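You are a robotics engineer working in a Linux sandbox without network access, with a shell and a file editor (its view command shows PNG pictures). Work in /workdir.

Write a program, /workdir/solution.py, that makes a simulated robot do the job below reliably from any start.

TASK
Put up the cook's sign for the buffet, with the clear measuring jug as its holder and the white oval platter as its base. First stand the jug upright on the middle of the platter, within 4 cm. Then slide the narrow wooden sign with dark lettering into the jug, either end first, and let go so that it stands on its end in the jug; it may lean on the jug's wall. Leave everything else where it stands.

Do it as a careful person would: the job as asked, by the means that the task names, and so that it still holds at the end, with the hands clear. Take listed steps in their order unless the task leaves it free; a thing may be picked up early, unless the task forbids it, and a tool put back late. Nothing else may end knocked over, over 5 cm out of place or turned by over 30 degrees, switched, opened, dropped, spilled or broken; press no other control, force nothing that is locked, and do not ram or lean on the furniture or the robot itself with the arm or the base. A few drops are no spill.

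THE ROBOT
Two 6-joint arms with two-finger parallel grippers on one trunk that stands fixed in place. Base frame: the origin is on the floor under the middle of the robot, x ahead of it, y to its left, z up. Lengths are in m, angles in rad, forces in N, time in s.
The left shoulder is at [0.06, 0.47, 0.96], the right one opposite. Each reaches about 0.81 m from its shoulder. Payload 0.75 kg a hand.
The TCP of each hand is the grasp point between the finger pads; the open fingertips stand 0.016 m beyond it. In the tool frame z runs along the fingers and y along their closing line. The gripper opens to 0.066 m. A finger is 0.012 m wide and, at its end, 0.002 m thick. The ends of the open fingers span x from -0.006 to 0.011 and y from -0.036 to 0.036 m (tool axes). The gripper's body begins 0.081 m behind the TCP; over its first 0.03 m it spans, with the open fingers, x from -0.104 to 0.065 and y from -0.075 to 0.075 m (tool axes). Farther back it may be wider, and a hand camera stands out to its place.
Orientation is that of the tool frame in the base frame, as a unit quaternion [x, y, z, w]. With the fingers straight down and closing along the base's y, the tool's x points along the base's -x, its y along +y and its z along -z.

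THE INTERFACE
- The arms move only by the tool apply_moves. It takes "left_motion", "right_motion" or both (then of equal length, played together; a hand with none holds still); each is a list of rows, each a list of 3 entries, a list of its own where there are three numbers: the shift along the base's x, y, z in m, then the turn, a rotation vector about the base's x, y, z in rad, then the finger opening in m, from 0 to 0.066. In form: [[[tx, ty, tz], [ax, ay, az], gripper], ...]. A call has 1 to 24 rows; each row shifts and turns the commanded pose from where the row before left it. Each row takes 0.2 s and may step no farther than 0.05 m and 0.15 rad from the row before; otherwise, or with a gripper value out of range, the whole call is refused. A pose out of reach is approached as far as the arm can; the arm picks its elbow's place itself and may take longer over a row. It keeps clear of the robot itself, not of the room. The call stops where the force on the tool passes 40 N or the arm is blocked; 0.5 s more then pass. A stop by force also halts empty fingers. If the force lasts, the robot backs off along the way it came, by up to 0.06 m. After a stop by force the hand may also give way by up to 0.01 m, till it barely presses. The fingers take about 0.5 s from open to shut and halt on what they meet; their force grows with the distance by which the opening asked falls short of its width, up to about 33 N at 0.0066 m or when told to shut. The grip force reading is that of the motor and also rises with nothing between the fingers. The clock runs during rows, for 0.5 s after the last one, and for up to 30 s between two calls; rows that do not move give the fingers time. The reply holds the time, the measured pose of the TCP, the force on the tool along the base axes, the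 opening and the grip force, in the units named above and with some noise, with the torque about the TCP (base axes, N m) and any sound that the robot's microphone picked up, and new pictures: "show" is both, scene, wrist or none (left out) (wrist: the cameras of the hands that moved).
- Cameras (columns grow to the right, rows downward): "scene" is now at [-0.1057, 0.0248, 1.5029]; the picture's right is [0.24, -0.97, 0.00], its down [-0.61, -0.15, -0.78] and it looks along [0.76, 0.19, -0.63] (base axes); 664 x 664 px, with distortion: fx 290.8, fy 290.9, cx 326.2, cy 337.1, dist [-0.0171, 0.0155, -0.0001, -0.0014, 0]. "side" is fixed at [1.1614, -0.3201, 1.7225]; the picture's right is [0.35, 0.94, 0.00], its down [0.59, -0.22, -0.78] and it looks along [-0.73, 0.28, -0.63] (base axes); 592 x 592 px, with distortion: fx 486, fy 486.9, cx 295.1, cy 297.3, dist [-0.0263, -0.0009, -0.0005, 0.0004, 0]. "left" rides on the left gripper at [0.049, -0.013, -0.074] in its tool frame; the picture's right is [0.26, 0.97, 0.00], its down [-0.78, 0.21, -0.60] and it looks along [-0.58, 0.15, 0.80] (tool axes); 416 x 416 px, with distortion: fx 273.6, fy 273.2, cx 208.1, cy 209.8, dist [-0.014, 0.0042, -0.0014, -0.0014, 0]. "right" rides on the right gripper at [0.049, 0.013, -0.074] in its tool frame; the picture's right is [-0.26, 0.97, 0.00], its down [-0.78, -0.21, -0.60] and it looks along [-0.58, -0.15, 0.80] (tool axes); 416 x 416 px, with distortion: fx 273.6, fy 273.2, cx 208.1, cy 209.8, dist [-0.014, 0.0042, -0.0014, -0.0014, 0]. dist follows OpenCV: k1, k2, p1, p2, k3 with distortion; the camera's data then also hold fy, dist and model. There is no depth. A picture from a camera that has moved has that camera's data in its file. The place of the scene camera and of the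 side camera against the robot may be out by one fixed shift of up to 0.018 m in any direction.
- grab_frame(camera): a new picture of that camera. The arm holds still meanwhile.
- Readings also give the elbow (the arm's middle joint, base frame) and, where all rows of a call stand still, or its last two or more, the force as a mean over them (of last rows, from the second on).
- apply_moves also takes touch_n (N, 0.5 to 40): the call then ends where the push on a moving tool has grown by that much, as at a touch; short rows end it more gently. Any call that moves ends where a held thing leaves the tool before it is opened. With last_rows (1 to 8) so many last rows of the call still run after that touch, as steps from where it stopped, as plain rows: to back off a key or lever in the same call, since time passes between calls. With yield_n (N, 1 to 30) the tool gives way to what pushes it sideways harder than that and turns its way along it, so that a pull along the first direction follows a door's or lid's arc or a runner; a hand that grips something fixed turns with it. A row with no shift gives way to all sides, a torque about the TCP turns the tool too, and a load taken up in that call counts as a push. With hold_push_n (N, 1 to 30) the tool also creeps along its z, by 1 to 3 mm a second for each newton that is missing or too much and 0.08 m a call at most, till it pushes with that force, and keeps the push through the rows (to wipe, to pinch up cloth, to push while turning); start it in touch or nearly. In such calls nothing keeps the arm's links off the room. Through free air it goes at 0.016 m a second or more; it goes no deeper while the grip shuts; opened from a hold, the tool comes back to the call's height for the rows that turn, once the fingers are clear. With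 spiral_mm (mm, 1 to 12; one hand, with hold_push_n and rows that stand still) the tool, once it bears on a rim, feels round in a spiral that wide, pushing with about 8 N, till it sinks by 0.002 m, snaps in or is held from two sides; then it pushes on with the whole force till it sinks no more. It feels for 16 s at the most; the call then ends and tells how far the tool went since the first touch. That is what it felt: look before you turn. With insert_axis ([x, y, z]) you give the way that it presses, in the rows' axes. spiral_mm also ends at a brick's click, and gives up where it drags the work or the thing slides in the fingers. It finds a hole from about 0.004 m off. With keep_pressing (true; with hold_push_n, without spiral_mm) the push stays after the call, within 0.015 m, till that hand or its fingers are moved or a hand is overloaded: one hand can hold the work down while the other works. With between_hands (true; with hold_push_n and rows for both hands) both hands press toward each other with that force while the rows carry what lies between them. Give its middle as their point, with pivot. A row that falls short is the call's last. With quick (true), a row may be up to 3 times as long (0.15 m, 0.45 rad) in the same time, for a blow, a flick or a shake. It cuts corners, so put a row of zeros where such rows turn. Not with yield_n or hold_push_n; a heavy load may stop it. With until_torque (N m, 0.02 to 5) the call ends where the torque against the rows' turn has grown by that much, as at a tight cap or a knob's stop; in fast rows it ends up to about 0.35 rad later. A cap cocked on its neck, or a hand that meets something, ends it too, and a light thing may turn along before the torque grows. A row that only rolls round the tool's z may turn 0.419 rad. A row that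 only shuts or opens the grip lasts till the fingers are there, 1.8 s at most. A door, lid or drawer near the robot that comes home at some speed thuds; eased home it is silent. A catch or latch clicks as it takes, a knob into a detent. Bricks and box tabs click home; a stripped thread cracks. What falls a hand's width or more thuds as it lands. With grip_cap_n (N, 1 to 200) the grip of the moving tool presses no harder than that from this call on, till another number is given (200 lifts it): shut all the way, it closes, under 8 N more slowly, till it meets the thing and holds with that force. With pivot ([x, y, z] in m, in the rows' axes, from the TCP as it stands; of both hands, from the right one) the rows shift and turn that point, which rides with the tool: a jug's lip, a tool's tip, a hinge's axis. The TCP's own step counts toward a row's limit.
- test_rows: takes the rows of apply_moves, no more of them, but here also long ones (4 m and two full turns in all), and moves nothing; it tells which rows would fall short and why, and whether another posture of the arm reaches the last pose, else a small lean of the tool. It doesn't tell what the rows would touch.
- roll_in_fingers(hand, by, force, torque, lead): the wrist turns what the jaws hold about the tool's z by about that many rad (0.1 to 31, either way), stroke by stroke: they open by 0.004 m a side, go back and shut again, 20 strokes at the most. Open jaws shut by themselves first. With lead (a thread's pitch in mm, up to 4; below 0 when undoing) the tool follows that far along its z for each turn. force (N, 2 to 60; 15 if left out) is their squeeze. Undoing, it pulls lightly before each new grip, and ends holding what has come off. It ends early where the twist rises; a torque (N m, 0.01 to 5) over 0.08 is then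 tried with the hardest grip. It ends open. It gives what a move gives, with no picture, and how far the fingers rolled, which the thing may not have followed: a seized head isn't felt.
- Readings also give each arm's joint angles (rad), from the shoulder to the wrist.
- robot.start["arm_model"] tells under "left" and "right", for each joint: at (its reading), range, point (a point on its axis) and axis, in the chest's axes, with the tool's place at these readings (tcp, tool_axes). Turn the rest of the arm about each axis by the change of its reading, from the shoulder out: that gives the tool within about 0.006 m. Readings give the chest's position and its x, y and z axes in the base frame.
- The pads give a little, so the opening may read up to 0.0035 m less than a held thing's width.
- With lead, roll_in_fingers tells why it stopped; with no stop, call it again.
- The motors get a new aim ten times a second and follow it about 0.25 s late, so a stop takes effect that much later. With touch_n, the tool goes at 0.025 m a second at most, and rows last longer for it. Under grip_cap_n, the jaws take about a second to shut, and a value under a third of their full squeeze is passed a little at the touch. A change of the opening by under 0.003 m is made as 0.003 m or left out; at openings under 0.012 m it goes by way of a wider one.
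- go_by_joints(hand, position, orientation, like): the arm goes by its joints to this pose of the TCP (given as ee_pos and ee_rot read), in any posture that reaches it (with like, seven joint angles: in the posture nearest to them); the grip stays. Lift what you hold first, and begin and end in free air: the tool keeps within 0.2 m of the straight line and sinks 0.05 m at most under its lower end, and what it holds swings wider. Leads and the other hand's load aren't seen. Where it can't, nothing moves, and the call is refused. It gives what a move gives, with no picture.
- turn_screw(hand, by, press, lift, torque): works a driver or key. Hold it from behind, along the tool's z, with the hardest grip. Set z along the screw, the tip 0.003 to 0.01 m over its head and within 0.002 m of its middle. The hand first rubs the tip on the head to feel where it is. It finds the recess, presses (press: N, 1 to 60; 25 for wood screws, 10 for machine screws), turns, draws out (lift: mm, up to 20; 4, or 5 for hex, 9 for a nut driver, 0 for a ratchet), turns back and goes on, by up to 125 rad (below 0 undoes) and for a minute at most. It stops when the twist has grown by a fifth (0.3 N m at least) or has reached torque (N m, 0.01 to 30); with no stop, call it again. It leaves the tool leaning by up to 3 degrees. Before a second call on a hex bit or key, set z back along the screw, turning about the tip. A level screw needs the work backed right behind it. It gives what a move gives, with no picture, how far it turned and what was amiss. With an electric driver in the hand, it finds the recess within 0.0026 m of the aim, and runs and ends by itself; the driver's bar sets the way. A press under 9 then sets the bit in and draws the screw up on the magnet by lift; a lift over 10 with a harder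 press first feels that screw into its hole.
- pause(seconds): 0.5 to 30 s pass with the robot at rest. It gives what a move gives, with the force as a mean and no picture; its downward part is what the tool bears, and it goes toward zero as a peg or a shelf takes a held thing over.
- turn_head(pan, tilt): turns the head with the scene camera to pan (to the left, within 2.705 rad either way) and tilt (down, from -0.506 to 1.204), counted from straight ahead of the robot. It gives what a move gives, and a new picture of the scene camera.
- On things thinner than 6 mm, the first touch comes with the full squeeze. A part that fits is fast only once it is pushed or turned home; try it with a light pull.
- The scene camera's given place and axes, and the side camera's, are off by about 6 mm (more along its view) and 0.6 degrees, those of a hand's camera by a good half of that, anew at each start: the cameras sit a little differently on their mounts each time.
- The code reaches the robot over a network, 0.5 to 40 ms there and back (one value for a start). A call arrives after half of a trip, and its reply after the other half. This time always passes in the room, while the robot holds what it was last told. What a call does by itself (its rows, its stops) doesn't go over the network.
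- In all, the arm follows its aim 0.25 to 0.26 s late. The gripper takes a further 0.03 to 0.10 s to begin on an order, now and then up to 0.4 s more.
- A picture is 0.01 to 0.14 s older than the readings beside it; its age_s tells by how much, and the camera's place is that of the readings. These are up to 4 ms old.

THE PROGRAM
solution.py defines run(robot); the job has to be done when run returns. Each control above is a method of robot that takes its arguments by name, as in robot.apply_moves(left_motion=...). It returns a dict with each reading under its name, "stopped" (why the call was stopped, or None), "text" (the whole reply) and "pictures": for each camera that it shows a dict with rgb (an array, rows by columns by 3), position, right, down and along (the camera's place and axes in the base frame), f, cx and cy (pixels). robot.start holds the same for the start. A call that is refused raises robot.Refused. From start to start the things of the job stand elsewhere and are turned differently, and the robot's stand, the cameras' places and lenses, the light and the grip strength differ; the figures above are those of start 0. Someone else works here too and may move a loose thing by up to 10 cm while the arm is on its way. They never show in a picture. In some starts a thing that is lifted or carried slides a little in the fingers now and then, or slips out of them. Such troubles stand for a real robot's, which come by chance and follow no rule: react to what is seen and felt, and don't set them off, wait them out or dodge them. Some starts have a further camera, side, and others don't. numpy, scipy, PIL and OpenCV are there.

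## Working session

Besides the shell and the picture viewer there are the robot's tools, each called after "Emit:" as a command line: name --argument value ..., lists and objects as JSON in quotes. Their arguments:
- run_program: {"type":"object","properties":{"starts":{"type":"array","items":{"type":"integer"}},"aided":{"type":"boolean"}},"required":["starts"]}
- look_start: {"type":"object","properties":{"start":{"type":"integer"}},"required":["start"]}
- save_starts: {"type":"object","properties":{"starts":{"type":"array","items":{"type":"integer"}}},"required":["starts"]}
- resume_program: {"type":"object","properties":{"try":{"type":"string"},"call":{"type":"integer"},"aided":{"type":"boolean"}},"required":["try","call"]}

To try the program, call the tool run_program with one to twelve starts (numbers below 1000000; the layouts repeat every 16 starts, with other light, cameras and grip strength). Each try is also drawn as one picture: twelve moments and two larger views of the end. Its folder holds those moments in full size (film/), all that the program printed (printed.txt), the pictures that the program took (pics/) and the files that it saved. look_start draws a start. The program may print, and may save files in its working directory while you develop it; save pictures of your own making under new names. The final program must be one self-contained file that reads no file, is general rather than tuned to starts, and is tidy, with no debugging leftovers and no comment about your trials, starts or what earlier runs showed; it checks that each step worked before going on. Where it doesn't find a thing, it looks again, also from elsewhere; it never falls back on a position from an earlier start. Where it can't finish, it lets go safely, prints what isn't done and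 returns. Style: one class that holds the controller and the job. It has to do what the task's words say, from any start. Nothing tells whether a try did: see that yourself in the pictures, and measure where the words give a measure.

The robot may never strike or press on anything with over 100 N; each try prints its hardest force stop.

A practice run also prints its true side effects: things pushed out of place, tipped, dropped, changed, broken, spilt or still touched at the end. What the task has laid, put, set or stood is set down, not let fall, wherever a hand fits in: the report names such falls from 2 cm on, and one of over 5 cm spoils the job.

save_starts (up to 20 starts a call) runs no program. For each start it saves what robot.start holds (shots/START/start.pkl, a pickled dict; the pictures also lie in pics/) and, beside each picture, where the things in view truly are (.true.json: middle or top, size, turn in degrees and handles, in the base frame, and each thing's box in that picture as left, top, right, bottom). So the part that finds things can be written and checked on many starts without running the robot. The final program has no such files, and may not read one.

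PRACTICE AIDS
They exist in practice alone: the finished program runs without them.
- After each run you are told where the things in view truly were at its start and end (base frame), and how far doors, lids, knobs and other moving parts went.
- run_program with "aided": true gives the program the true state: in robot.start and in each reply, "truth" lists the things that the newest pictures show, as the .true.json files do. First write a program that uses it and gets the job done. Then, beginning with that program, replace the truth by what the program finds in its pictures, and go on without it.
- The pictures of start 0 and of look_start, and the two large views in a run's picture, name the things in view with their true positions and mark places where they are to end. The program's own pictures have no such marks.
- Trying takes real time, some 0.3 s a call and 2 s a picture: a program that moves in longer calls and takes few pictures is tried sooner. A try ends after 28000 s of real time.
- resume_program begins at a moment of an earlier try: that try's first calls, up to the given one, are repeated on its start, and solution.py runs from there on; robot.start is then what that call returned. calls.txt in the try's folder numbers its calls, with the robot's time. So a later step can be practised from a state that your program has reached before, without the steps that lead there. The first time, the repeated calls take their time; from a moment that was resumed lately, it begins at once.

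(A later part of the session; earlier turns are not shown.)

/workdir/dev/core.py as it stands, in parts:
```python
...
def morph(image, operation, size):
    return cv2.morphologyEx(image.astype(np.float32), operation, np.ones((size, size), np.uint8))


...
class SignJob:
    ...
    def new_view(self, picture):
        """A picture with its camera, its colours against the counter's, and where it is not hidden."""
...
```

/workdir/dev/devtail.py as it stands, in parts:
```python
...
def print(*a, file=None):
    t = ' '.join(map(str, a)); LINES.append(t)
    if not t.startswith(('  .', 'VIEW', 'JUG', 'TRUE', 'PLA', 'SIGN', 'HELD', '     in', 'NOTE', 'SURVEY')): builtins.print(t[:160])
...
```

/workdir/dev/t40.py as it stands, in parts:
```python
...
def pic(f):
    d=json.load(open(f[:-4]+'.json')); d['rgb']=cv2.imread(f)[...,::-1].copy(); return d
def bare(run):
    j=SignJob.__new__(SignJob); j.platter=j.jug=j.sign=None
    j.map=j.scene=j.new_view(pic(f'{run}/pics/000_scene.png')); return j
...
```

```bash
cd /workdir/dev; cat p0_head.py; cat p1_cam.py
```

```text
"""Stand the measuring jug on the middle of the platter, then stand the wooden sign in the jug.

The counter's speckles serve as a map: every picture is matched to the first scene picture, which
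tells where its camera, and so the hand, truly is. The clear jug shows where two such pictures of
the same stretch of counter differ. It is carried by its rim; the sign is carried by one end.
"""
from itertools import product
from types import SimpleNamespace as Thing

import cv2
import numpy as np
from scipy.optimize import least_squares
from scipy.spatial.transform import Rotation

UP = np.array([0.0, 0.0, 1.0])
COUNTER = 0.91                              # height of the counter top
AREA = (0.16, 0.90, -0.70, 0.80)            # x and y limits of the counter that is looked at
OPEN, AJAR = 0.066, 0.045                   # openings of the fingers
STILL = (np.zeros(3), np.zeros(3))
LAG_RISING = np.array([0.003, -0.002, 0.002, 0.004, 0.003, 0.004])      # how far each joint trails its command
LAG_FALLING = np.array([-0.003, -0.074, -0.014, -0.004, -0.006, -0.004])    # the shoulder's is per metre of reach

PLATTER_AXES = np.array([0.18, 0.123])      # half length and half width
PLATTER_RIM, PLATTER_WELL = 0.028, 0.006    # heights over the counter
JUG_HEIGHT, JUG_FLOOR = 0.145, 0.007
JUG_FOOT, JUG_RIM = 0.047, 0.059            # outer radii
JUG_TAPER = (JUG_RIM - JUG_FOOT) / JUG_HEIGHT
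JUG_SPOUT, JUG_HANDLE = 0.0715, 0.1015      # how far they stand out from the jug's axis
HANDLE_END = 0.033                          # height of the handle's free end over the foot
HANDLE_HALF = (0.0118, 0.0065)              # half width and thickness of its oval band
HANDLE_LINE = np.array([(r, 0.136) for r in (0.064, 0.069, 0.074, 0.079)]       # radii and heights along it
                       + [(0.084, 0.134), (0.089, 0.130), (0.0925, 0.124)]
                       + [(0.0935, z) for z in np.linspace(0.115, 0.04, 9)])
ALLOWED_OFFSET = 0.04                       # of the jug from the platter's middle
YAWS = np.radians(np.arange(0, 360, 3))
SIGN_HALF = np.array([0.085, 0.010, 0.0225])    # half length, thickness and width
SIGN_END = SIGN_HALF[0] - 0.016             # how far from its middle the sign is gripped
CARRY_HEIGHT = PLATTER_RIM + 0.022          # of the sign's lowest corner on its way to the jug
CORNERS = np.array(list(product((-1.0, 1.0), repeat=3)))


def turn(vector):
    return Rotation.from_rotvec(vector).as_matrix()


def turn_vector(matrix):
    return Rotation.from_matrix(matrix).as_rotvec()


def heading(angle):
    """Level unit vectors at these angles from the base's x."""
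    return np.stack([np.cos(angle), np.sin(angle), np.zeros_like(angle, dtype=float)], axis=-1)


def azimuth(vector):
    return np.arctan2(vector[..., 1], vector[..., 0])


def apart(a, b):
    """Distance as seen from above."""
    return np.linalg.norm((a - b)[..., :2], axis=-1)


def leaning(direction, tilt):
    """Tool axes with the fingers leaning from straight down toward direction, camera on top."""
    ahead, c, s = heading(direction), np.cos(tilt), np.sin(tilt)
    return np.column_stack([c * ahead + s * UP, np.cross(ahead, UP), s * ahead - c * UP])


def grid(x0, x1, y0, y1, step, z=COUNTER):
    """Points of a level plane, x along the rows and y along the columns."""
    x, y = np.meshgrid(np.arange(x0, x1, step), np.arange(y0, y1, step), indexing="ij")
    return np.dstack([x, y, np.full(x.shape, z)])


def grid_around(centre, half, step):
    return grid(centre[0] - half, centre[0] + half, centre[1] - half, centre[1] + half, step, centre[2])


def blur(image, sigma, weight=None):
    if weight is None:
        return cv2.GaussianBlur(image, (0, 0), sigma)
    return blur(image * weight, sigma) / np.maximum(blur(weight, sigma), 1e-3)


def morph(image, operation, size):
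    return cv2.morphologyEx(image.astype(np.float32), operation, np.ones((size, size), np.uint8))


def lookup(image, columns, rows, outside=0.0):
    return cv2.remap(image, columns.astype(np.float32), rows.astype(np.float32), cv2.INTER_LINEAR,
                     borderValue=(outside,) * 4)


def peaks(score, points, count, spacing):
    """The best (score, point) pairs that lie at least spacing apart."""
    score, found = score.copy(), []
    for _ in range(count):
        index = np.unravel_index(score.argmax(), score.shape)
        found.append((float(score[index]), points[index].copy()))
        score[apart(points, points[index]) < spacing] = -np.inf
    return found


def cheapest(plans):
    """The plan of least cost, or None."""
    return min(filter(None, plans), key=lambda plan: plan.cost, default=None)

    # ---------------------------------------------------------------- cameras

    def new_view(self, picture):
        """A picture with its camera, its colours against the counter's, and where it is not hidden."""
        axes = np.column_stack([picture["right"], picture["down"], picture["along"]])
        axes, place = Rotation.from_matrix(axes).as_matrix(), np.array(picture["position"], float)
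        lens = np.array([[picture["f"], 0, picture["cx"]], [0, picture.get("fy", picture["f"]), picture["cy"]],
                         [0, 0, 1.0]])
        view = Thing(rgb=np.asarray(picture["rgb"], np.float32), p=place, R=axes, read_p=place, read_R=axes,
                     lens=lens, dist=np.array(picture.get("dist", np.zeros(5)), float), ties=None)
        colours = self.sample(view, view.rgb, grid(*AREA, 0.004)).reshape(-1, 3)
        low, high = colours.min(axis=1), colours.max(axis=1)
        colours = colours[(low > 0.75 * high) & (low > 110) & (high < 250)]
        white = 200.0
        if len(colours) > 100:
            white = np.median(colours[colours.sum(axis=1) >= np.median(colours.sum(axis=1))], axis=0)
        view.tone = np.log(blur(view.rgb, 0.6) / white + 0.02).astype(np.float32)
        red, green, blue = view.tone.transpose(2, 0, 1)
        olive = (green - blue > 0.2) & (red - green < 0.42 * (green - blue)) & (red - green > -0.04)
        olive &= (green > -2.3) & (green < -0.03)
        view.olive = morph(morph(olive, cv2.MORPH_CLOSE, 3), cv2.MORPH_OPEN, 3)
        dark = morph((view.tone.max(axis=2) < -0.6) & (view.olive == 0), cv2.MORPH_OPEN, 7)
        lettered = morph((green < -0.4) & (green - blue > 0.07) & (red - green < 0.1), cv2.MORPH_OPEN, 3)
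        view.clear = 1 - np.maximum(morph(dark, cv2.MORPH_DILATE, 3), lettered) * (1 - view.olive)
        return view

    @staticmethod
    def project(view, points, pose=None):
        """The pixels at which the view shows these points."""
        place, axes = pose or (view.p, view.R)
        local = (points - place) @ axes
        depth = np.maximum(local[..., 2], 1e-3)
        x, y = np.clip(local[..., 0] / depth, -2, 2), np.clip(local[..., 1] / depth, -2, 2)
        k1, k2, p1, p2, k3 = view.dist
        r2 = x * x + y * y
        gain = 1 + r2 * (k1 + r2 * (k2 + r2 * k3))
        bent = np.stack([x * gain + 2 * p1 * x * y + p2 * (r2 + 2 * x * x),
                         y * gain + p1 * (r2 + 2 * y * y) + 2 * p2 * x * y], axis=-1)
        return bent * np.diag(view.lens)[:2] + view.lens[:2, 2]

    @staticmethod
    def rays(view, pixels):
        """Directions of these pixels in the camera's own axes."""
        flat = cv2.undistortPoints(np.asarray(pixels, float).reshape(-1, 1, 2), view.lens, view.dist)[:, 0]
        return np.column_stack([flat, np.ones(len(flat))])

    @staticmethod
    def meet(origin, directions, z=COUNTER):
        """Where rays from origin meet the level plane at z."""
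        return origin + directions * (z - origin[2]) / np.minimum(directions[..., 2:], -1e-3)

    def sample(self, view, image, points, outside=0.0):
        """What an image made from the view holds where it shows these points."""
        pixels = self.project(view, points)
        return lookup(image, pixels[..., 0], pixels[..., 1], outside)

    def flatten(self, view, image, points, step, outside=0.0):
        """Like sample, but smoothed to the spacing of the points."""
        spread = 0.4 * step * view.lens[0, 0] / (view.p[2] - COUNTER)
        return self.sample(view, blur(image, spread) if spread > 0.4 else image, points, outside)

    def speckles(self, view, points, step):
        """The counter's pattern as seen from above, and where it can be used."""
        steep = view.p[2] - COUNTER > 0.33 * np.linalg.norm(points - view.p, axis=2)
        usable = ((self.sample(view, view.clear * (1 - view.olive), points) > 0.99) & steep).astype(np.float32)
        grey = self.flatten(view, view.tone[..., 1].copy(), points, step)
        fine = 0.003 / step
        pattern = (blur(grey, fine, usable) - blur(grey, 4 * fine, usable)) * usable
        return pattern / np.sqrt(blur(pattern ** 2, 8 * fine, usable) + 0.02 ** 2), usable

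    def match_to_map(self, view, step, half, reach):
        """Points where patches of the view lie by its camera's pose, and where the map has them."""
        points = grid(*AREA, step)
        pattern, usable = self.speckles(view, points, step)
        chart = np.pad(self.speckles(self.map, points, step)[0], reach)
        whole = cv2.blur(usable, (2 * half + 1,) * 2, borderType=cv2.BORDER_CONSTANT) > 0.85
        whole[:half], whole[-half:], whole[:, :half], whole[:, -half:] = False, False, False, False
        stride = max(4, int(np.sqrt(whole.sum() / 400)))
        seen, mapped = [], []
        for i, j in np.argwhere(whole[::stride, ::stride]) * stride:
            patch = pattern[i - half:i + half + 1, j - half:j + half + 1]
            window = chart[i - half:i + half + 1 + 2 * reach, j - half:j + half + 1 + 2 * reach]
            fit = cv2.matchTemplate(window, patch, cv2.TM_CCORR_NORMED)
            a, b = np.unravel_index(fit.argmax(), fit.shape)
            if fit[a, b] > 0.5 and 0 < a < 2 * reach and 0 < b < 2 * reach:
                slope = np.array([fit[a + 1, b] - fit[a - 1, b], fit[a, b + 1] - fit[a, b - 1]])
                curve = 2 * fit[a, b] - np.array([fit[a + 1, b] + fit[a - 1, b], fit[a, b + 1] + fit[a, b - 1]])
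                shift = np.array([a, b]) - reach + slope / (2 * curve + 1e-6)
                seen.append(points[i, j])
                mapped.append(points[i, j] + np.append(shift * step, 0))
        return np.array(seen), np.array(mapped)

    def register(self, view):
        """Correct the view's pose so that its counter lies on the map's. False if they don't match."""
        first_p, first_R = view.p, view.R
        for step, half, reach, tolerance in ((0.003, 11, 30, 0.004), (0.002, 13, 8, 0.002), (0.002, 12, 3, 0.0015)):
            seen, mapped = self.match_to_map(view, step, half, reach)
            agree = cv2.findHomography(seen[:, :2], mapped[:, :2], cv2.RANSAC, tolerance)[1] if len(seen) > 20 else None
            if agree is None or agree.sum() < 20:
                break
            agree = agree.ravel() > 0
            rays, mapped = (seen[agree] - view.p) @ view.R, mapped[agree]

            def misfit(change):
                landed = self.meet(first_p + change[:3], rays @ (turn(change[3:]) @ first_R).T)
                return np.concatenate([(landed - mapped)[:, :2].ravel() / 0.002, change[:3] / 0.01, change[3:] / 0.07])

            change = least_squares(misfit, np.zeros(6), loss="soft_l1", x_scale=0.01).x
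            if np.linalg.norm(change[:3]) > 0.06 or np.linalg.norm(change[3:]) > 0.25:
                break
            view.p, view.R = first_p + change[:3], turn(change[3:]) @ first_R
        else:
            some = np.linspace(0, len(rays) - 1, 60).astype(int)
            view.ties = rays[some], self.project(self.map, mapped[some])
            return True
        view.p, view.R = first_p, first_R
        return False

    def adjust_map(self):
        """Refine the poses of the map's camera and of the first hand pictures together."""
        views = [self.map] + self.anchors

        def poses(changes):
            return [(v.read_p + c[:3], turn(c[3:]) @ v.read_R) for v, c in zip(views, changes.reshape(-1, 6))]

        def misfit(changes):
            map_pose, *hand_poses = poses(changes)
            parts = [changes / np.repeat([0.012, 0.008] + [0.008, 0.06] * len(hand_poses), 3)]
            for view, (place, axes) in zip(self.anchors, hand_poses):
                rays, pixels = view.ties
                parts.append((self.project(self.map, self.meet(place, rays @ axes.T), map_pose) - pixels).ravel() / 0.3)
            return np.concatenate(parts)

        now = np.concatenate([np.append(v.p - v.read_p, turn_vector(v.R @ v.read_R.T)) for v in views])
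        for view, pose in zip(views, poses(least_squares(misfit, now, loss="soft_l1", x_scale=0.01).x)):
            view.p, view.R = pose
        self.scene.p, self.scene.R = self.map.p, self.map.R

    def scene_view(self):
        """A new picture of the scene camera, which stays where it was for the map."""
        view = self.new_view(self.robot.grab_frame(camera="scene")["pictures"]["scene"])
        view.p, view.R = self.map.p, self.map.R
        return view

    def hand_view(self, hand, picture=None):
        """A picture of that hand's camera. Those of an empty hand also calibrate its arm."""
        arm = self.arms[hand]
        view = self.new_view(picture or self.robot.grab_frame(camera=hand)["pictures"][hand])
        view.angles = self.angles(hand)
        view.p, view.R = self.camera_at(hand, view.angles)
        if arm.load is None and self.register(view):
            arm.views.append(view)
            if len(self.anchors) < 5:
                self.anchors.append(view)
                self.adjust_map()
            self.calibrate(hand)
        return view

    def camera_at(self, hand, q):
        """Where the hand's camera truly is when the joints read q."""
        arm, (p, R) = self.arms[hand], self.tool_at(hand, q)
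        return p + R @ (arm.camera[0] + arm.mount[:3]), R @ turn(arm.mount[3:]) @ arm.camera[1]

    def calibrate(self, hand):
        """Find the offsets of the arm's joints, shoulder and camera that explain where its pictures were taken."""
        arm = self.arms[hand]
        leeway = np.repeat([0.02, 0.05, 0.006, 0.003, 0.006], 3)

        def misfit(values):
            arm.offsets, arm.shift, arm.mount = np.split(values * leeway, [6, 9])
            parts = [values]
            for view in arm.views[-16:]:
                p, R = self.camera_at(hand, view.angles)
                parts += [(p - view.p) / 0.0015, turn_vector(R @ view.R.T) / 0.004]
            return np.concatenate(parts)

        start = np.concatenate([arm.offsets, arm.shift, arm.mount]) / leeway
        misfit(least_squares(misfit, start + 1e-3, loss="soft_l1", f_scale=2, max_nfev=15).x)
```

```bash
cd /workdir/dev; cat > t42.py <<'E'
from t40 import *
rows=[]
for run,ns in (('/workdir/runs/037_start146',('193_scene','200_left','202_left')),('/workdir/runs/037_start158',('203_scene','214_left','218_left'))):
    import os
    fs=sorted(glob.glob(run+'/pics/*.png'))
    print([os.path.basename(f) for f in fs[-26:]])
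E
python3 t42.py; tail -30 ../runs/037_start146/calls.txt | cut -c1-100
```

```text
['149_left.png', '151_left.png', '154_left.png', '157_left.png', '159_left.png', '164_scene.png', '165_left.png', '176_scene.png', '179_left.png', '181_left.png', '183_left.png', '189_scene.png', '192_left.png', '194_left.png', '196_left.png', '198_left.png', '204_scene.png', '207_left.png', '209_left.png', '211_left.png', '213_left.png', '219_scene.png', '222_left.png', '224_left.png', '226_left.png', '228_left.png']
['171_scene.png', '174_left.png', '176_left.png', '178_left.png', '183_left.png', '189_scene.png', '192_left.png', '194_left.png', '196_left.png', '198_left.png', '201_left.png', '205_left.png', '211_scene.png', '214_left.png', '216_left.png', '218_left.png', '220_left.png', '222_left.png', '227_left.png', '232_scene.png', '235_left.png', '237_left.png', '239_left.png', '241_left.png', '243_left.png', '248_left.png']
177 252.8 s go_by_joints
178 254.5 s go_by_joints
179 254.5 s grab_frame
180 257.1 s go_by_joints
181 258.8 s go_by_joints
182 258.8 s grab_frame
183 260.5 s go_by_joints
184 260.5 s grab_frame
185 263.5 s go_by_joints
186 263.5 s grab_frame
187 265.4 s go_by_joints
188 265.4 s grab_frame
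189 269.0 s apply_moves
190 270.3 s apply_moves
191 272.1 s go_by_joints
192 273.8 s go_by_joints
193 273.8 s grab_frame
194 276.5 s go_by_joints
195 278.2 s go_by_joints
196 278.2 s grab_frame
197 279.9 s go_by_joints
198 279.9 s grab_frame
199 282.7 s go_by_joints
200 282.7 s grab_frame
201 284.6 s go_by_joints
202 284.6 s grab_frame
203 288.2 s apply_moves
204 289.5 s apply_moves
205 291.3 s go_by_joints
206 293.0 s go_by_joints
```

```bash
cd /workdir/dev; cat > t42.py <<'E'
from t40 import *
rows=[]
for run,ns in (('/workdir/runs/037_start146',('219_scene','226_left','228_left')),('/workdir/runs/037_start158',('232_scene','243_left','248_left'))):
    j=bare(run); top=[];bot=[]
    for n in ns:
        v=j.new_view(pic(f'{run}/pics/{n}.png'))
        im=v.rgb.astype(np.uint8)[...,::-1].copy(); m=im.copy(); m[v.olive>0]=(255,0,255); m[v.clear==0]=(255,128,0)
        if 'scene' in n: im,m=[cv2.resize(x[170:378,150:358],(416,416),interpolation=cv2.INTER_CUBIC) for x in (im,m)]
        top.append(im);bot.append(m)
    rows+= [np.hstack(top),np.hstack(bot)]
cv2.imwrite('m.png',np.vstack(rows))
E
python3 t42.py
```

```text
(no output)
```

View /workdir/dev/m.png

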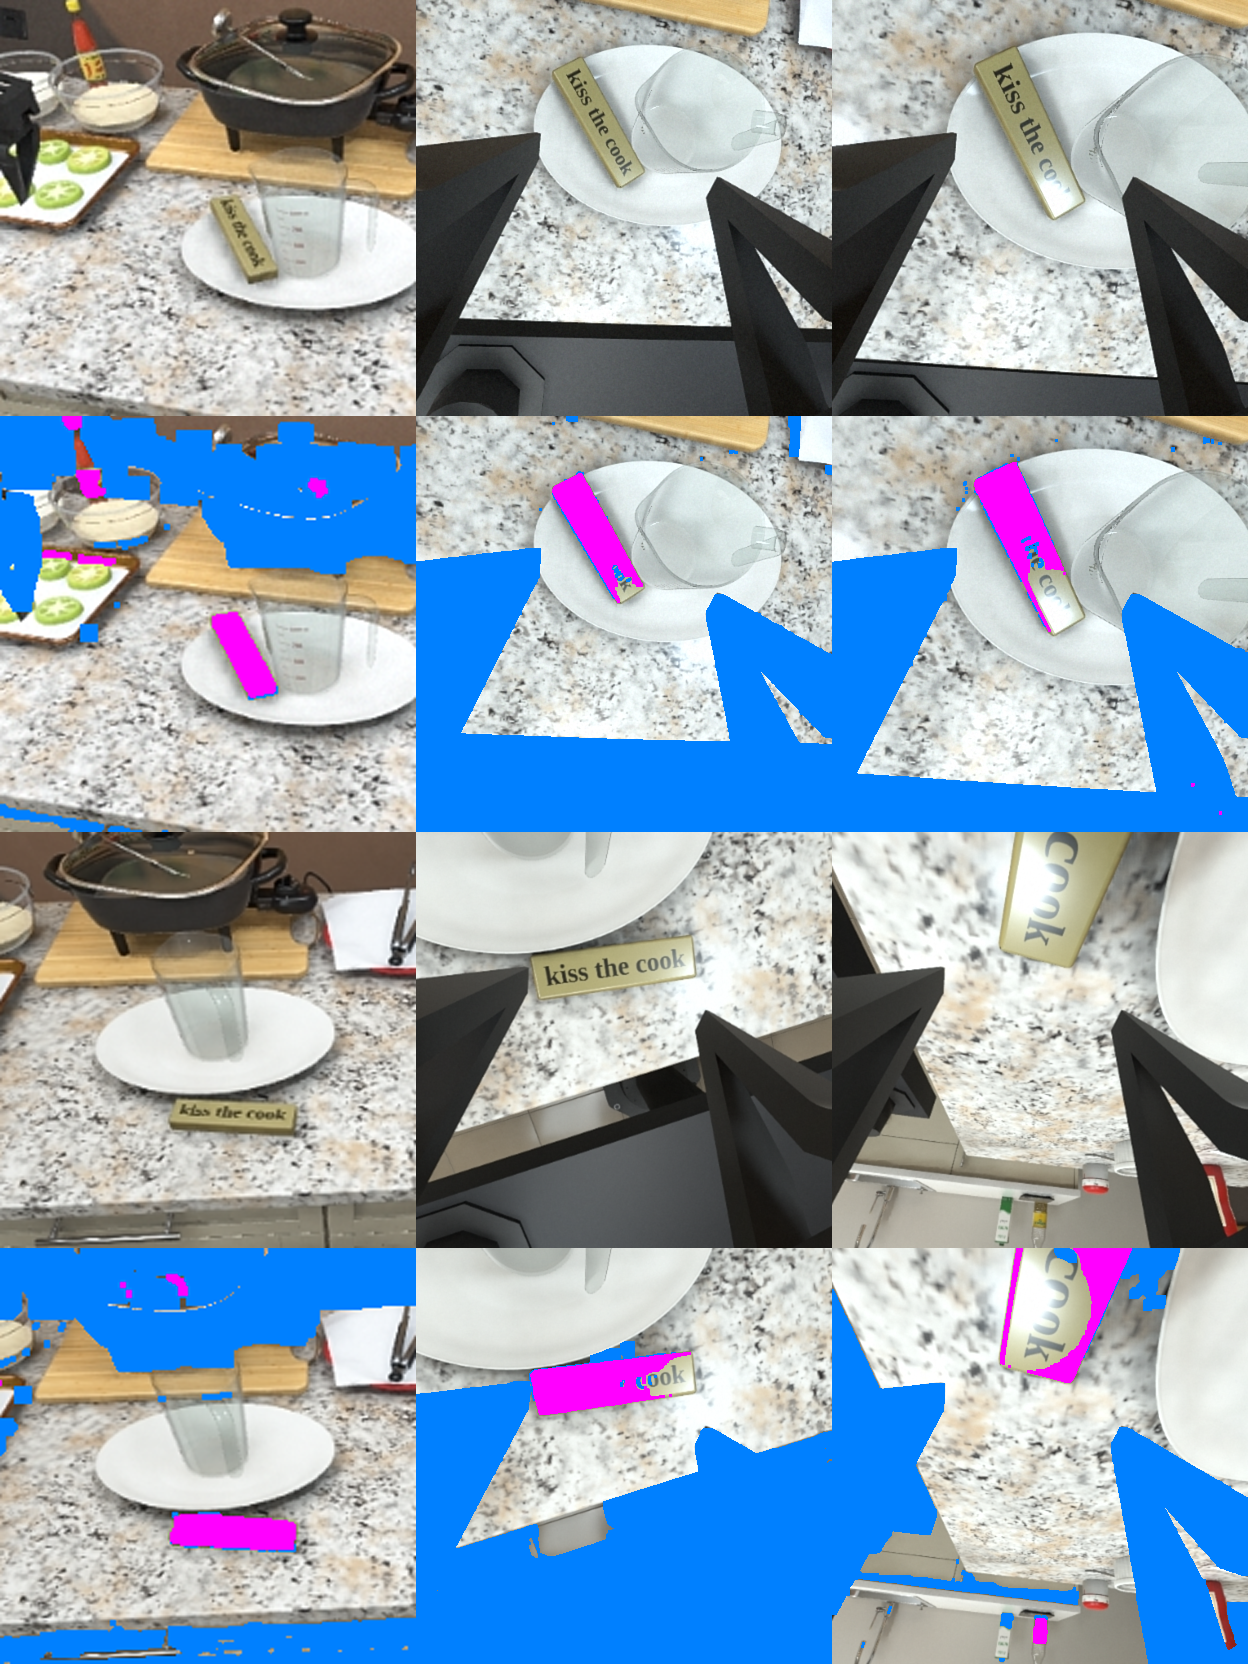

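```bash
cd /workdir/dev; cat > t43.py <<'E'
from t40 import *
def grow(v,tint=0.07):
    red,green,blue=v.tone.transpose(2,0,1)
    weak=(green-blue>tint)&(red-green<0.42*(green-blue))&(red-green>-0.04)&(green>-2.3)
    weak=morph(morph(weak,cv2.MORPH_CLOSE,3),cv2.MORPH_OPEN,3)
    return weak
rows=[]
for run,ns in (('/workdir/runs/037_start146',('219_scene','226_left','228_left')),('/workdir/runs/037_start158',('232_scene','243_left','248_left'))):
    j=bare(run); top=[];bot=[]
    for n in ns:
        v=j.new_view(pic(f'{run}/pics/{n}.png'))
        im=v.rgb.astype(np.uint8)[...,::-1].copy(); m=im.copy(); m[grow(v,0.06)>0]=(0,255,0); m[grow(v,0.1)>0]=(0,160,0); m[v.olive>0]=(255,0,255)
        if 'scene' in n: im,m=[cv2.resize(x[170:378,150:358],(416,416),interpolation=cv2.INTER_CUBIC) for x in (im,m)]
        bot.append(m)
        if n=='248_left':
            t=v.tone[60,165:300:6]; print(np.c_[t[:,1],t[:,1]-t[:,2],t[:,0]-t[:,1]].round(2).T); print(v.rgb[60,165:300:6].astype(int).T)
    rows+= [np.hstack(bot)]
cv2.imwrite('m.png',np.vstack(rows))
E
python3 t43.py
```

```text
[[ 0.13  0.15 -0.18  0.15  0.15  0.15  0.14  0.15  0.15  0.14  0.02  0.01 -0.05 -0.11 -0.16 -0.21 -0.24 -0.29 -0.63 -0.48 -0.41 -0.48 -0.58]
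 [-0.05 -0.04  0.3  -0.04 -0.05 -0.05 -0.05 -0.05 -0.05 -0.03  0.    0.07  0.1   0.13  0.16  0.19  0.21  0.27  0.22 -0.02 -0.01  0.01  0.01]
 [-0.05 -0.03  0.04 -0.01 -0.01 -0.01 -0.01 -0.01 -0.01 -0.03 -0.04 -0.02 -0.01 -0.01 -0.    0.01  0.01  0.03  0.06 -0.02 -0.01  0.01  0.  ]]
[[240 249 192 255 255 255 254 255 255 250 219 220 207 196 187 180 176 169 119 133 144 137 122]
 [250 255 183 255 255 255 254 255 255 255 227 223 208 196 186 177 172 163 110 134 144 135 121]
 [250 254 127 253 255 255 254 255 255 250 216 198 180 164 151 139 132 118  82 131 139 127 115]]
```

View /workdir/dev/m.png

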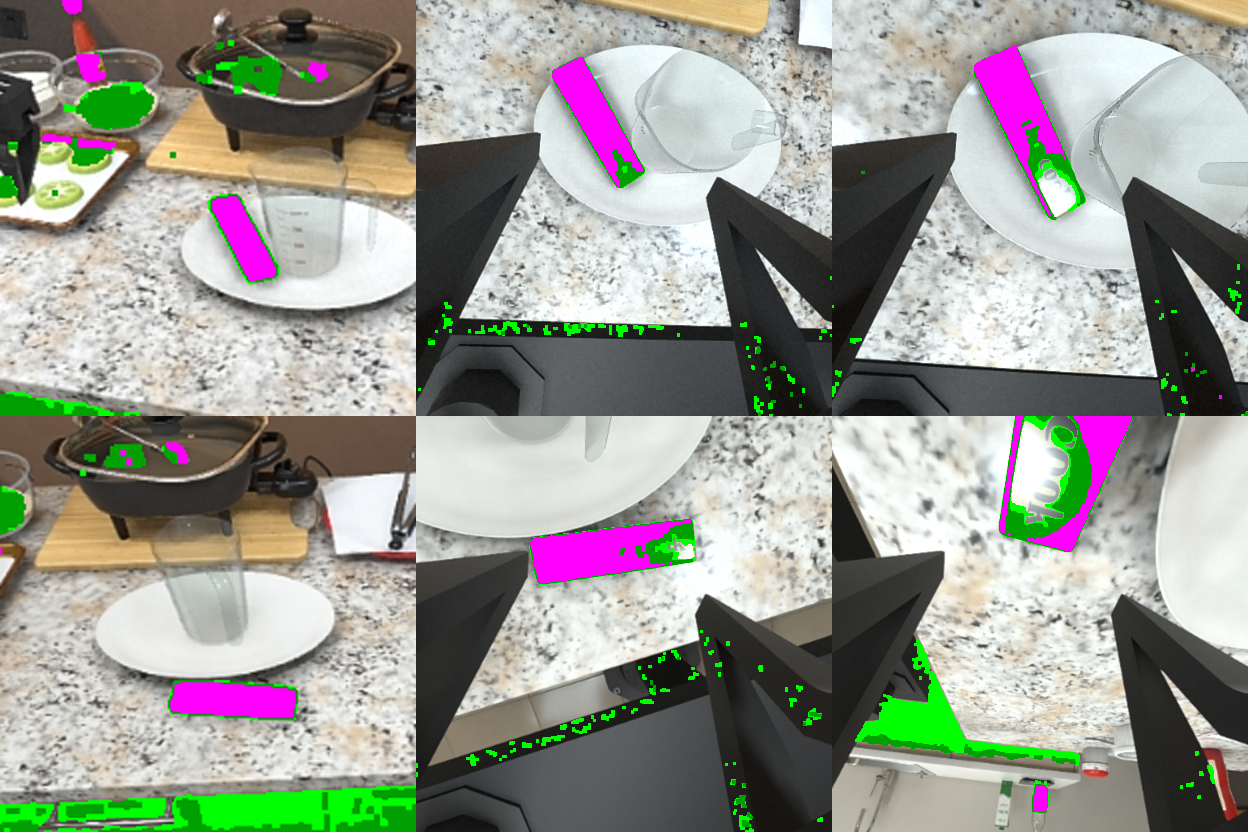

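```bash
cd /workdir/dev; cat ed.py; cat build.py; cat devtail.py | head -120; cat replay.py | head -60
```

```text
def sub(path, old, new, count=1):
    s=open(path).read(); assert old in s, (path, old[:60]); open(path,'w').write(s.replace(old,new,count))
def between(path, a, b, new):
    s=open(path).read(); i=s.index(a); j=s.index(b,i) if b else len(s); open(path,'w').write(s[:i]+new+s[j:])
import sys
rd=lambda n: open('/workdir/dev/'+n).read().strip('\n')+'\n\n'
src=rd('p0_head.py')+'\nclass SignJob:\n'+''.join(map(rd,['p5_top.py','p4_job.py','p3_arm.py','p2_find.py','p1_cam.py']))+'\ndef run(robot):\n    SignJob(robot).run()\n'
open('/workdir/dev/core.py','w').write(src)
open('/workdir/solution.py','w').write(src+('' if 'final' in sys.argv else '\n\n'+rd('devtail.py').replace('@TEST@', (sys.argv[1:] + [''])[0]).replace('(0, 1)\n', (sys.argv[2:] + ['(0, 1)'])[0] + '\n', 1)))


# ======== development wrapper
import pickle, time, traceback
np.set_printoptions(precision=3, suppress=True, linewidth=200)
import builtins
LINES = []
TEST, WHEN = '@TEST@', (0, 1)
def print(*a, file=None):
    t = ' '.join(map(str, a)); LINES.append(t)
    if not t.startswith(('  .', 'VIEW', 'JUG', 'TRUE', 'PLA', 'SIGN', 'HELD', '     in', 'NOTE', 'SURVEY')): builtins.print(t[:160])
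class Spy:
    def __init__(s, robot):
        s.r = robot; s.start = robot.start; s.Refused = robot.Refused; s.log = [('start', {}, robot.start)]; s.truth = {}; s.note(robot.start); s.n = 0
    def note(s, r):
        for o in r.get('truth') or []: s.truth[o['name']] = o
    def __getattr__(s, name):
        def call(**kw):
            r = getattr(s.r, name)(**kw); s.log.append((name, kw, r)); s.n += 1
            if r.get('pictures'): s.note(r)
            h = kw.get('hand') or ('left' if 'left_motion' in kw else 'right' if 'right_motion' in kw else None)
            if h and 'time' in r:
                extra = {k: v for k, v in kw.items() if k not in ('hand', 'left_motion', 'right_motion', 'position', 'orientation', 'like')}
                print(f"  . {s.n} {name[:5]} {h} t={r['time']} p={r[h+'_ee_pos']} F={r[h+'_contact_force']} o={r[h+'_opening']} q={np.round(r[h+'_joint angles'],2).tolist()} {extra or ''} {r['stopped'] or ''}".replace(', ', ','))
                for k in r:
                    if k not in s.start and k not in ('pictures',) and 'mean force' not in k and 'joints allow' not in k: print('  . key', k, r[k])
            return r
        return call
def mm(v): return (np.asarray(v) * 1000).round(1)
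class Dev(SignJob):
    pulls = 0; injected = False; held_rows = 0
    def plan_jug_pull(s, hand, goal):
        p = super().plan_jug_pull(hand, goal)
        print('PLAN pull', hand, p and f"cost={p.cost:.2f}")
        if p and TEST == 'pull' and not s.pulls: p.cost -= 4
        return p
    def pull_jug(s, plan):
        s.pulls += 1; super().pull_jug(plan); s.true_now('pulled')
    def command(s, hand, rows, **o):
        arm = s.arms[hand]
        if arm.load and arm.load.name == TEST and hand == 'left' and not s.injected and not o:
            when = np.random.default_rng(int(s.robot.start['pictures']['scene']['rgb'].sum())).integers(*WHEN) - s.held_rows
            s.held_rows += len(rows)
            if when < len(rows):
                s.injected = True
                if when > 0: super().command(hand, rows[:when])
                s.true_now('INJECT'); print('INJECT at row', s.held_rows - len(rows) + when, s.pose(hand)[0])
                w = s.now[hand + '_opening'] + 0.008; z = [[0, 0, 0], [0, 0, 0]]
                s.robot.apply_moves(**{hand + '_motion': [z + [w]] * (3 if when % 2 else 2) + [z + [0.0]] * 3})
                rows = rows[when:]
                super().command(hand, [STILL])
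        super().command(hand, rows, **o)
    def tj(s):
        j = s.robot.truth.get('measuring jug')
        if not j: return None
        y = np.radians(j['yaw']); return np.array(j['centre']) - 0.015 * heading(y), y, j['tilt']
    def vi(s, v): return getattr(v, 'n', 0)
    def new_view(s, pic):
        v = super().new_view(pic); v.n = s.robot.n; return v
    def hand_view(s, hand, picture=None):
        pr = s.camera_at(hand, s.angles(hand)); v = super().hand_view(hand, picture); a = s.arms[hand]
        p, R = s.pose(hand); r = s.read_pose(hand)
        print(f"VIEW {v.n} {hand} ok={v.ties is not None} shift={mm(p - r[0])} skew={np.degrees(turn_vector(R @ r[1].T)).round(1)} surprise={mm(v.p - pr[0])} {np.degrees(np.linalg.norm(turn_vector(v.R @ pr[1].T))):.1f}")
        s.robot.log.append(('view', {'hand': hand, 'n': v.n}, dict(p=v.p, R=v.R, ok=v.ties is not None, q=s.now[hand + '_joint angles'], read=r, map=(s.map.p, s.map.R))))
        return v
    def find_jug(s, view, others, near, *a, **k):
        f = super().find_jug(view, others, near, *a, **k); t = s.tj()
        err = f" err={mm(f.at - t[0])[:2]} yawerr={(3 * f.turns.argmax() - np.degrees(t[1]) + 180) % 360 - 180:.0f} tilt={t[2]}" if t else ''
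        print(f"JUG view {view.n} at={f.at} score={f.score:.2f} handle={f.turns.max():.2f}@{3 * f.turns.argmax()}{err}")
        s.robot.log.append(('find_jug', {}, dict(view=view.n, others=[o.n for o in others], near=near, at=f.at, truth=t, platter=s.platter)))
        return f
    def find_platter(s, views):
        f = super().find_platter(views); t = s.robot.truth.get('serving platter')
        print('PLATTER', [v.n for v in views], f and f"at={f.at} yaw={np.degrees(f.yaw):.0f} score={f.score:.2f}", f and t and f"err={mm(f.at - t['centre'])[:2]}")
        return f
    def report_sign(s, tag, views, f):
        t = s.robot.truth.get('wooden sign')
        print(tag, [v.n for v in views], f and f"at={f.at} d={f.R[:, 0]} up={f.R[2]} ov={np.round(f.overlaps, 2)}", f and t and f"err={mm(f.at - t['centre'])} yaw={t['yaw']} tilt={t['tilt']}")
    def find_sign(s, views, *a, **k):
        f = super().find_sign(views, *a, **k); s.report_sign('SIGN', views, f); return f
    def fit_sign(s, *a):
        s.last_fit = super().fit_sign(*a); return s.last_fit
    def check_held_sign(s):
        l = s.arms['left'].load; b = l.at.copy(), l.R[:, 0].copy(); nom = s.held_sign(s.pose('left'))
        super().check_held_sign(); f = s.last_fit; s.report_sign('HELD', [], f); t = s.robot.truth.get('wooden sign')
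        print('     in hand', mm(b[0]), '->', mm(l.at), 'angle', np.degrees([np.arctan2(-b[1][0], b[1][2]), np.arctan2(-l.R[0, 0], l.R[2, 0])]).round(1), t and f"nominal err={mm(nom[0] - t['centre'])}")
        return f
    def plan_jug_move(s, hand, goal):
        p = super().plan_jug_move(hand, goal)
        print('PLAN jug', hand, goal, p and f"cost={p.cost:.2f} tilt={np.degrees(p.tilt):.0f} aside={p.direction - s.bearing(hand, s.jug.at):.2f} side={p.side} askew={np.degrees(np.arcsin(abs(np.sin(p.direction - s.jug.yaw)))):.0f}"); return p
    def plan_sign_grip(s, sign, by_end):
        p = super().plan_sign_grip(sign, by_end)
        if TEST == 'any' and by_end and not s.injected: s.injected, p = True, None
        if TEST == 'push' and not s.injected and sign is s.sign: s.injected, p = not by_end, None
        if sign is s.sign: print("PLAN grip", p and f"cost={p.cost:.2f} end={p.end} tilt={np.degrees(p.tilt):.0f} station={p.station:.3f} open={p.opening:.3f} first={p.first}")
        return p
    def swing_sign(s, plans):
        p = super().swing_sign(plans); print("PLAN swing", hasattr(p, 'lean') and f"aside={p.direction - s.bearing('left', s.jug.at):.2f} lean={p.lean}"); return p
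    def push_sign_free(s):
        print('PUSH'); s.true_now('before push'); super().push_sign_free(); s.scene_view(); s.true_now('after push')
    def lay_sign_back(s):
        print('LAY BACK'); super().lay_sign_back()
    def survey_jug(s, hand, near):
        jug, views = super().survey_jug(hand, near); t = s.tj()
        print('SURVEY', hand, near[:2], [v.n for v in views], jug and f"{jug.at[:2]} yaw={np.degrees(jug.yaw):.0f}", jug and t and f"err={mm(jug.at - t[0])[:2]} {(np.degrees(jug.yaw - t[1]) + 180) % 360 - 180:.0f}")
        return jug, views
    def check_jug_stayed(s):
        print('NOTE stayed?'); super().check_jug_stayed()
    def find_standing_sign(s, views):
        f = super().find_standing_sign(views); s.report_sign('SIGN standing', views, f); return f
    def look(s):
        super().look(); print(f"NOTE look offset={s.jug_offset():.3f} stands={s.sign_stands} t={s.now['time']}")
    def glide(s, hand, poses, *a, **k):
        super().glide(hand, poses, *a, **k); p, R = s.pose(hand); print(f"  . miss {mm(p - poses[-1][0])} {np.degrees(np.linalg.norm(turn_vector(R @ poses[-1][1].T))):.1f}")
    def carry_jug(s, *a):
        super().carry_jug(*a); s.true_now('carried')
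    def choose_jug_move(s):
        p = super().choose_jug_move(); print('CHOSE', p.hand, *([p.goal, f"{np.degrees(p.tilt):.0f}"] if hasattr(p, 'tilt') else ['pull', p.cost, p.way[0][1][:, 2]])); return p
    def true_now(s, tag):
        if s.robot.start.get('truth'):
import sys,pickle
run,n,piece=sys.argv[1],int(sys.argv[2]),int(sys.argv[3]); last=int(sys.argv[4]) if len(sys.argv)>4 else n
log=[e for e in pickle.load(open(f'/workdir/runs/{run}/log.pkl','rb')) if e[0] not in('view','find_jug','note')]
calls=[(e[0],e[1]) for e in log[n:last+1]]
open('/workdir/solution.py','w').write(f'''
CALLS={calls!r}
def show(r,h):
    print(r['time'],r[h+'_ee_pos'],r[h+'_opening'],r[h+'_grasp_force'],r['stopped'] or '',*[f"{{o['name'][-4:]}} {{o['centre']}} y={{o['yaw']}} t={{o['tilt']}} z={{o['foot_top_z'][0]}}" for o in r.get('truth',[]) if o['name'] in ('measuring jug','wooden sign','serving platter')])
def run(robot):
    for name,kw in CALLS:
        if name!='apply_moves':
            getattr(robot,name)(**kw); continue
        key=[k for k in kw if k.endswith('motion')][0]; rows=kw[key]
        for i in range(0,len(rows),{piece}):
            show(robot.apply_moves(**{{**kw,key:rows[i:i+{piece}]}}),key[:-7])
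''')
print([(c[0],len(c[1].get('left_motion',c[1].get('right_motion',[])))) for c in calls])
```

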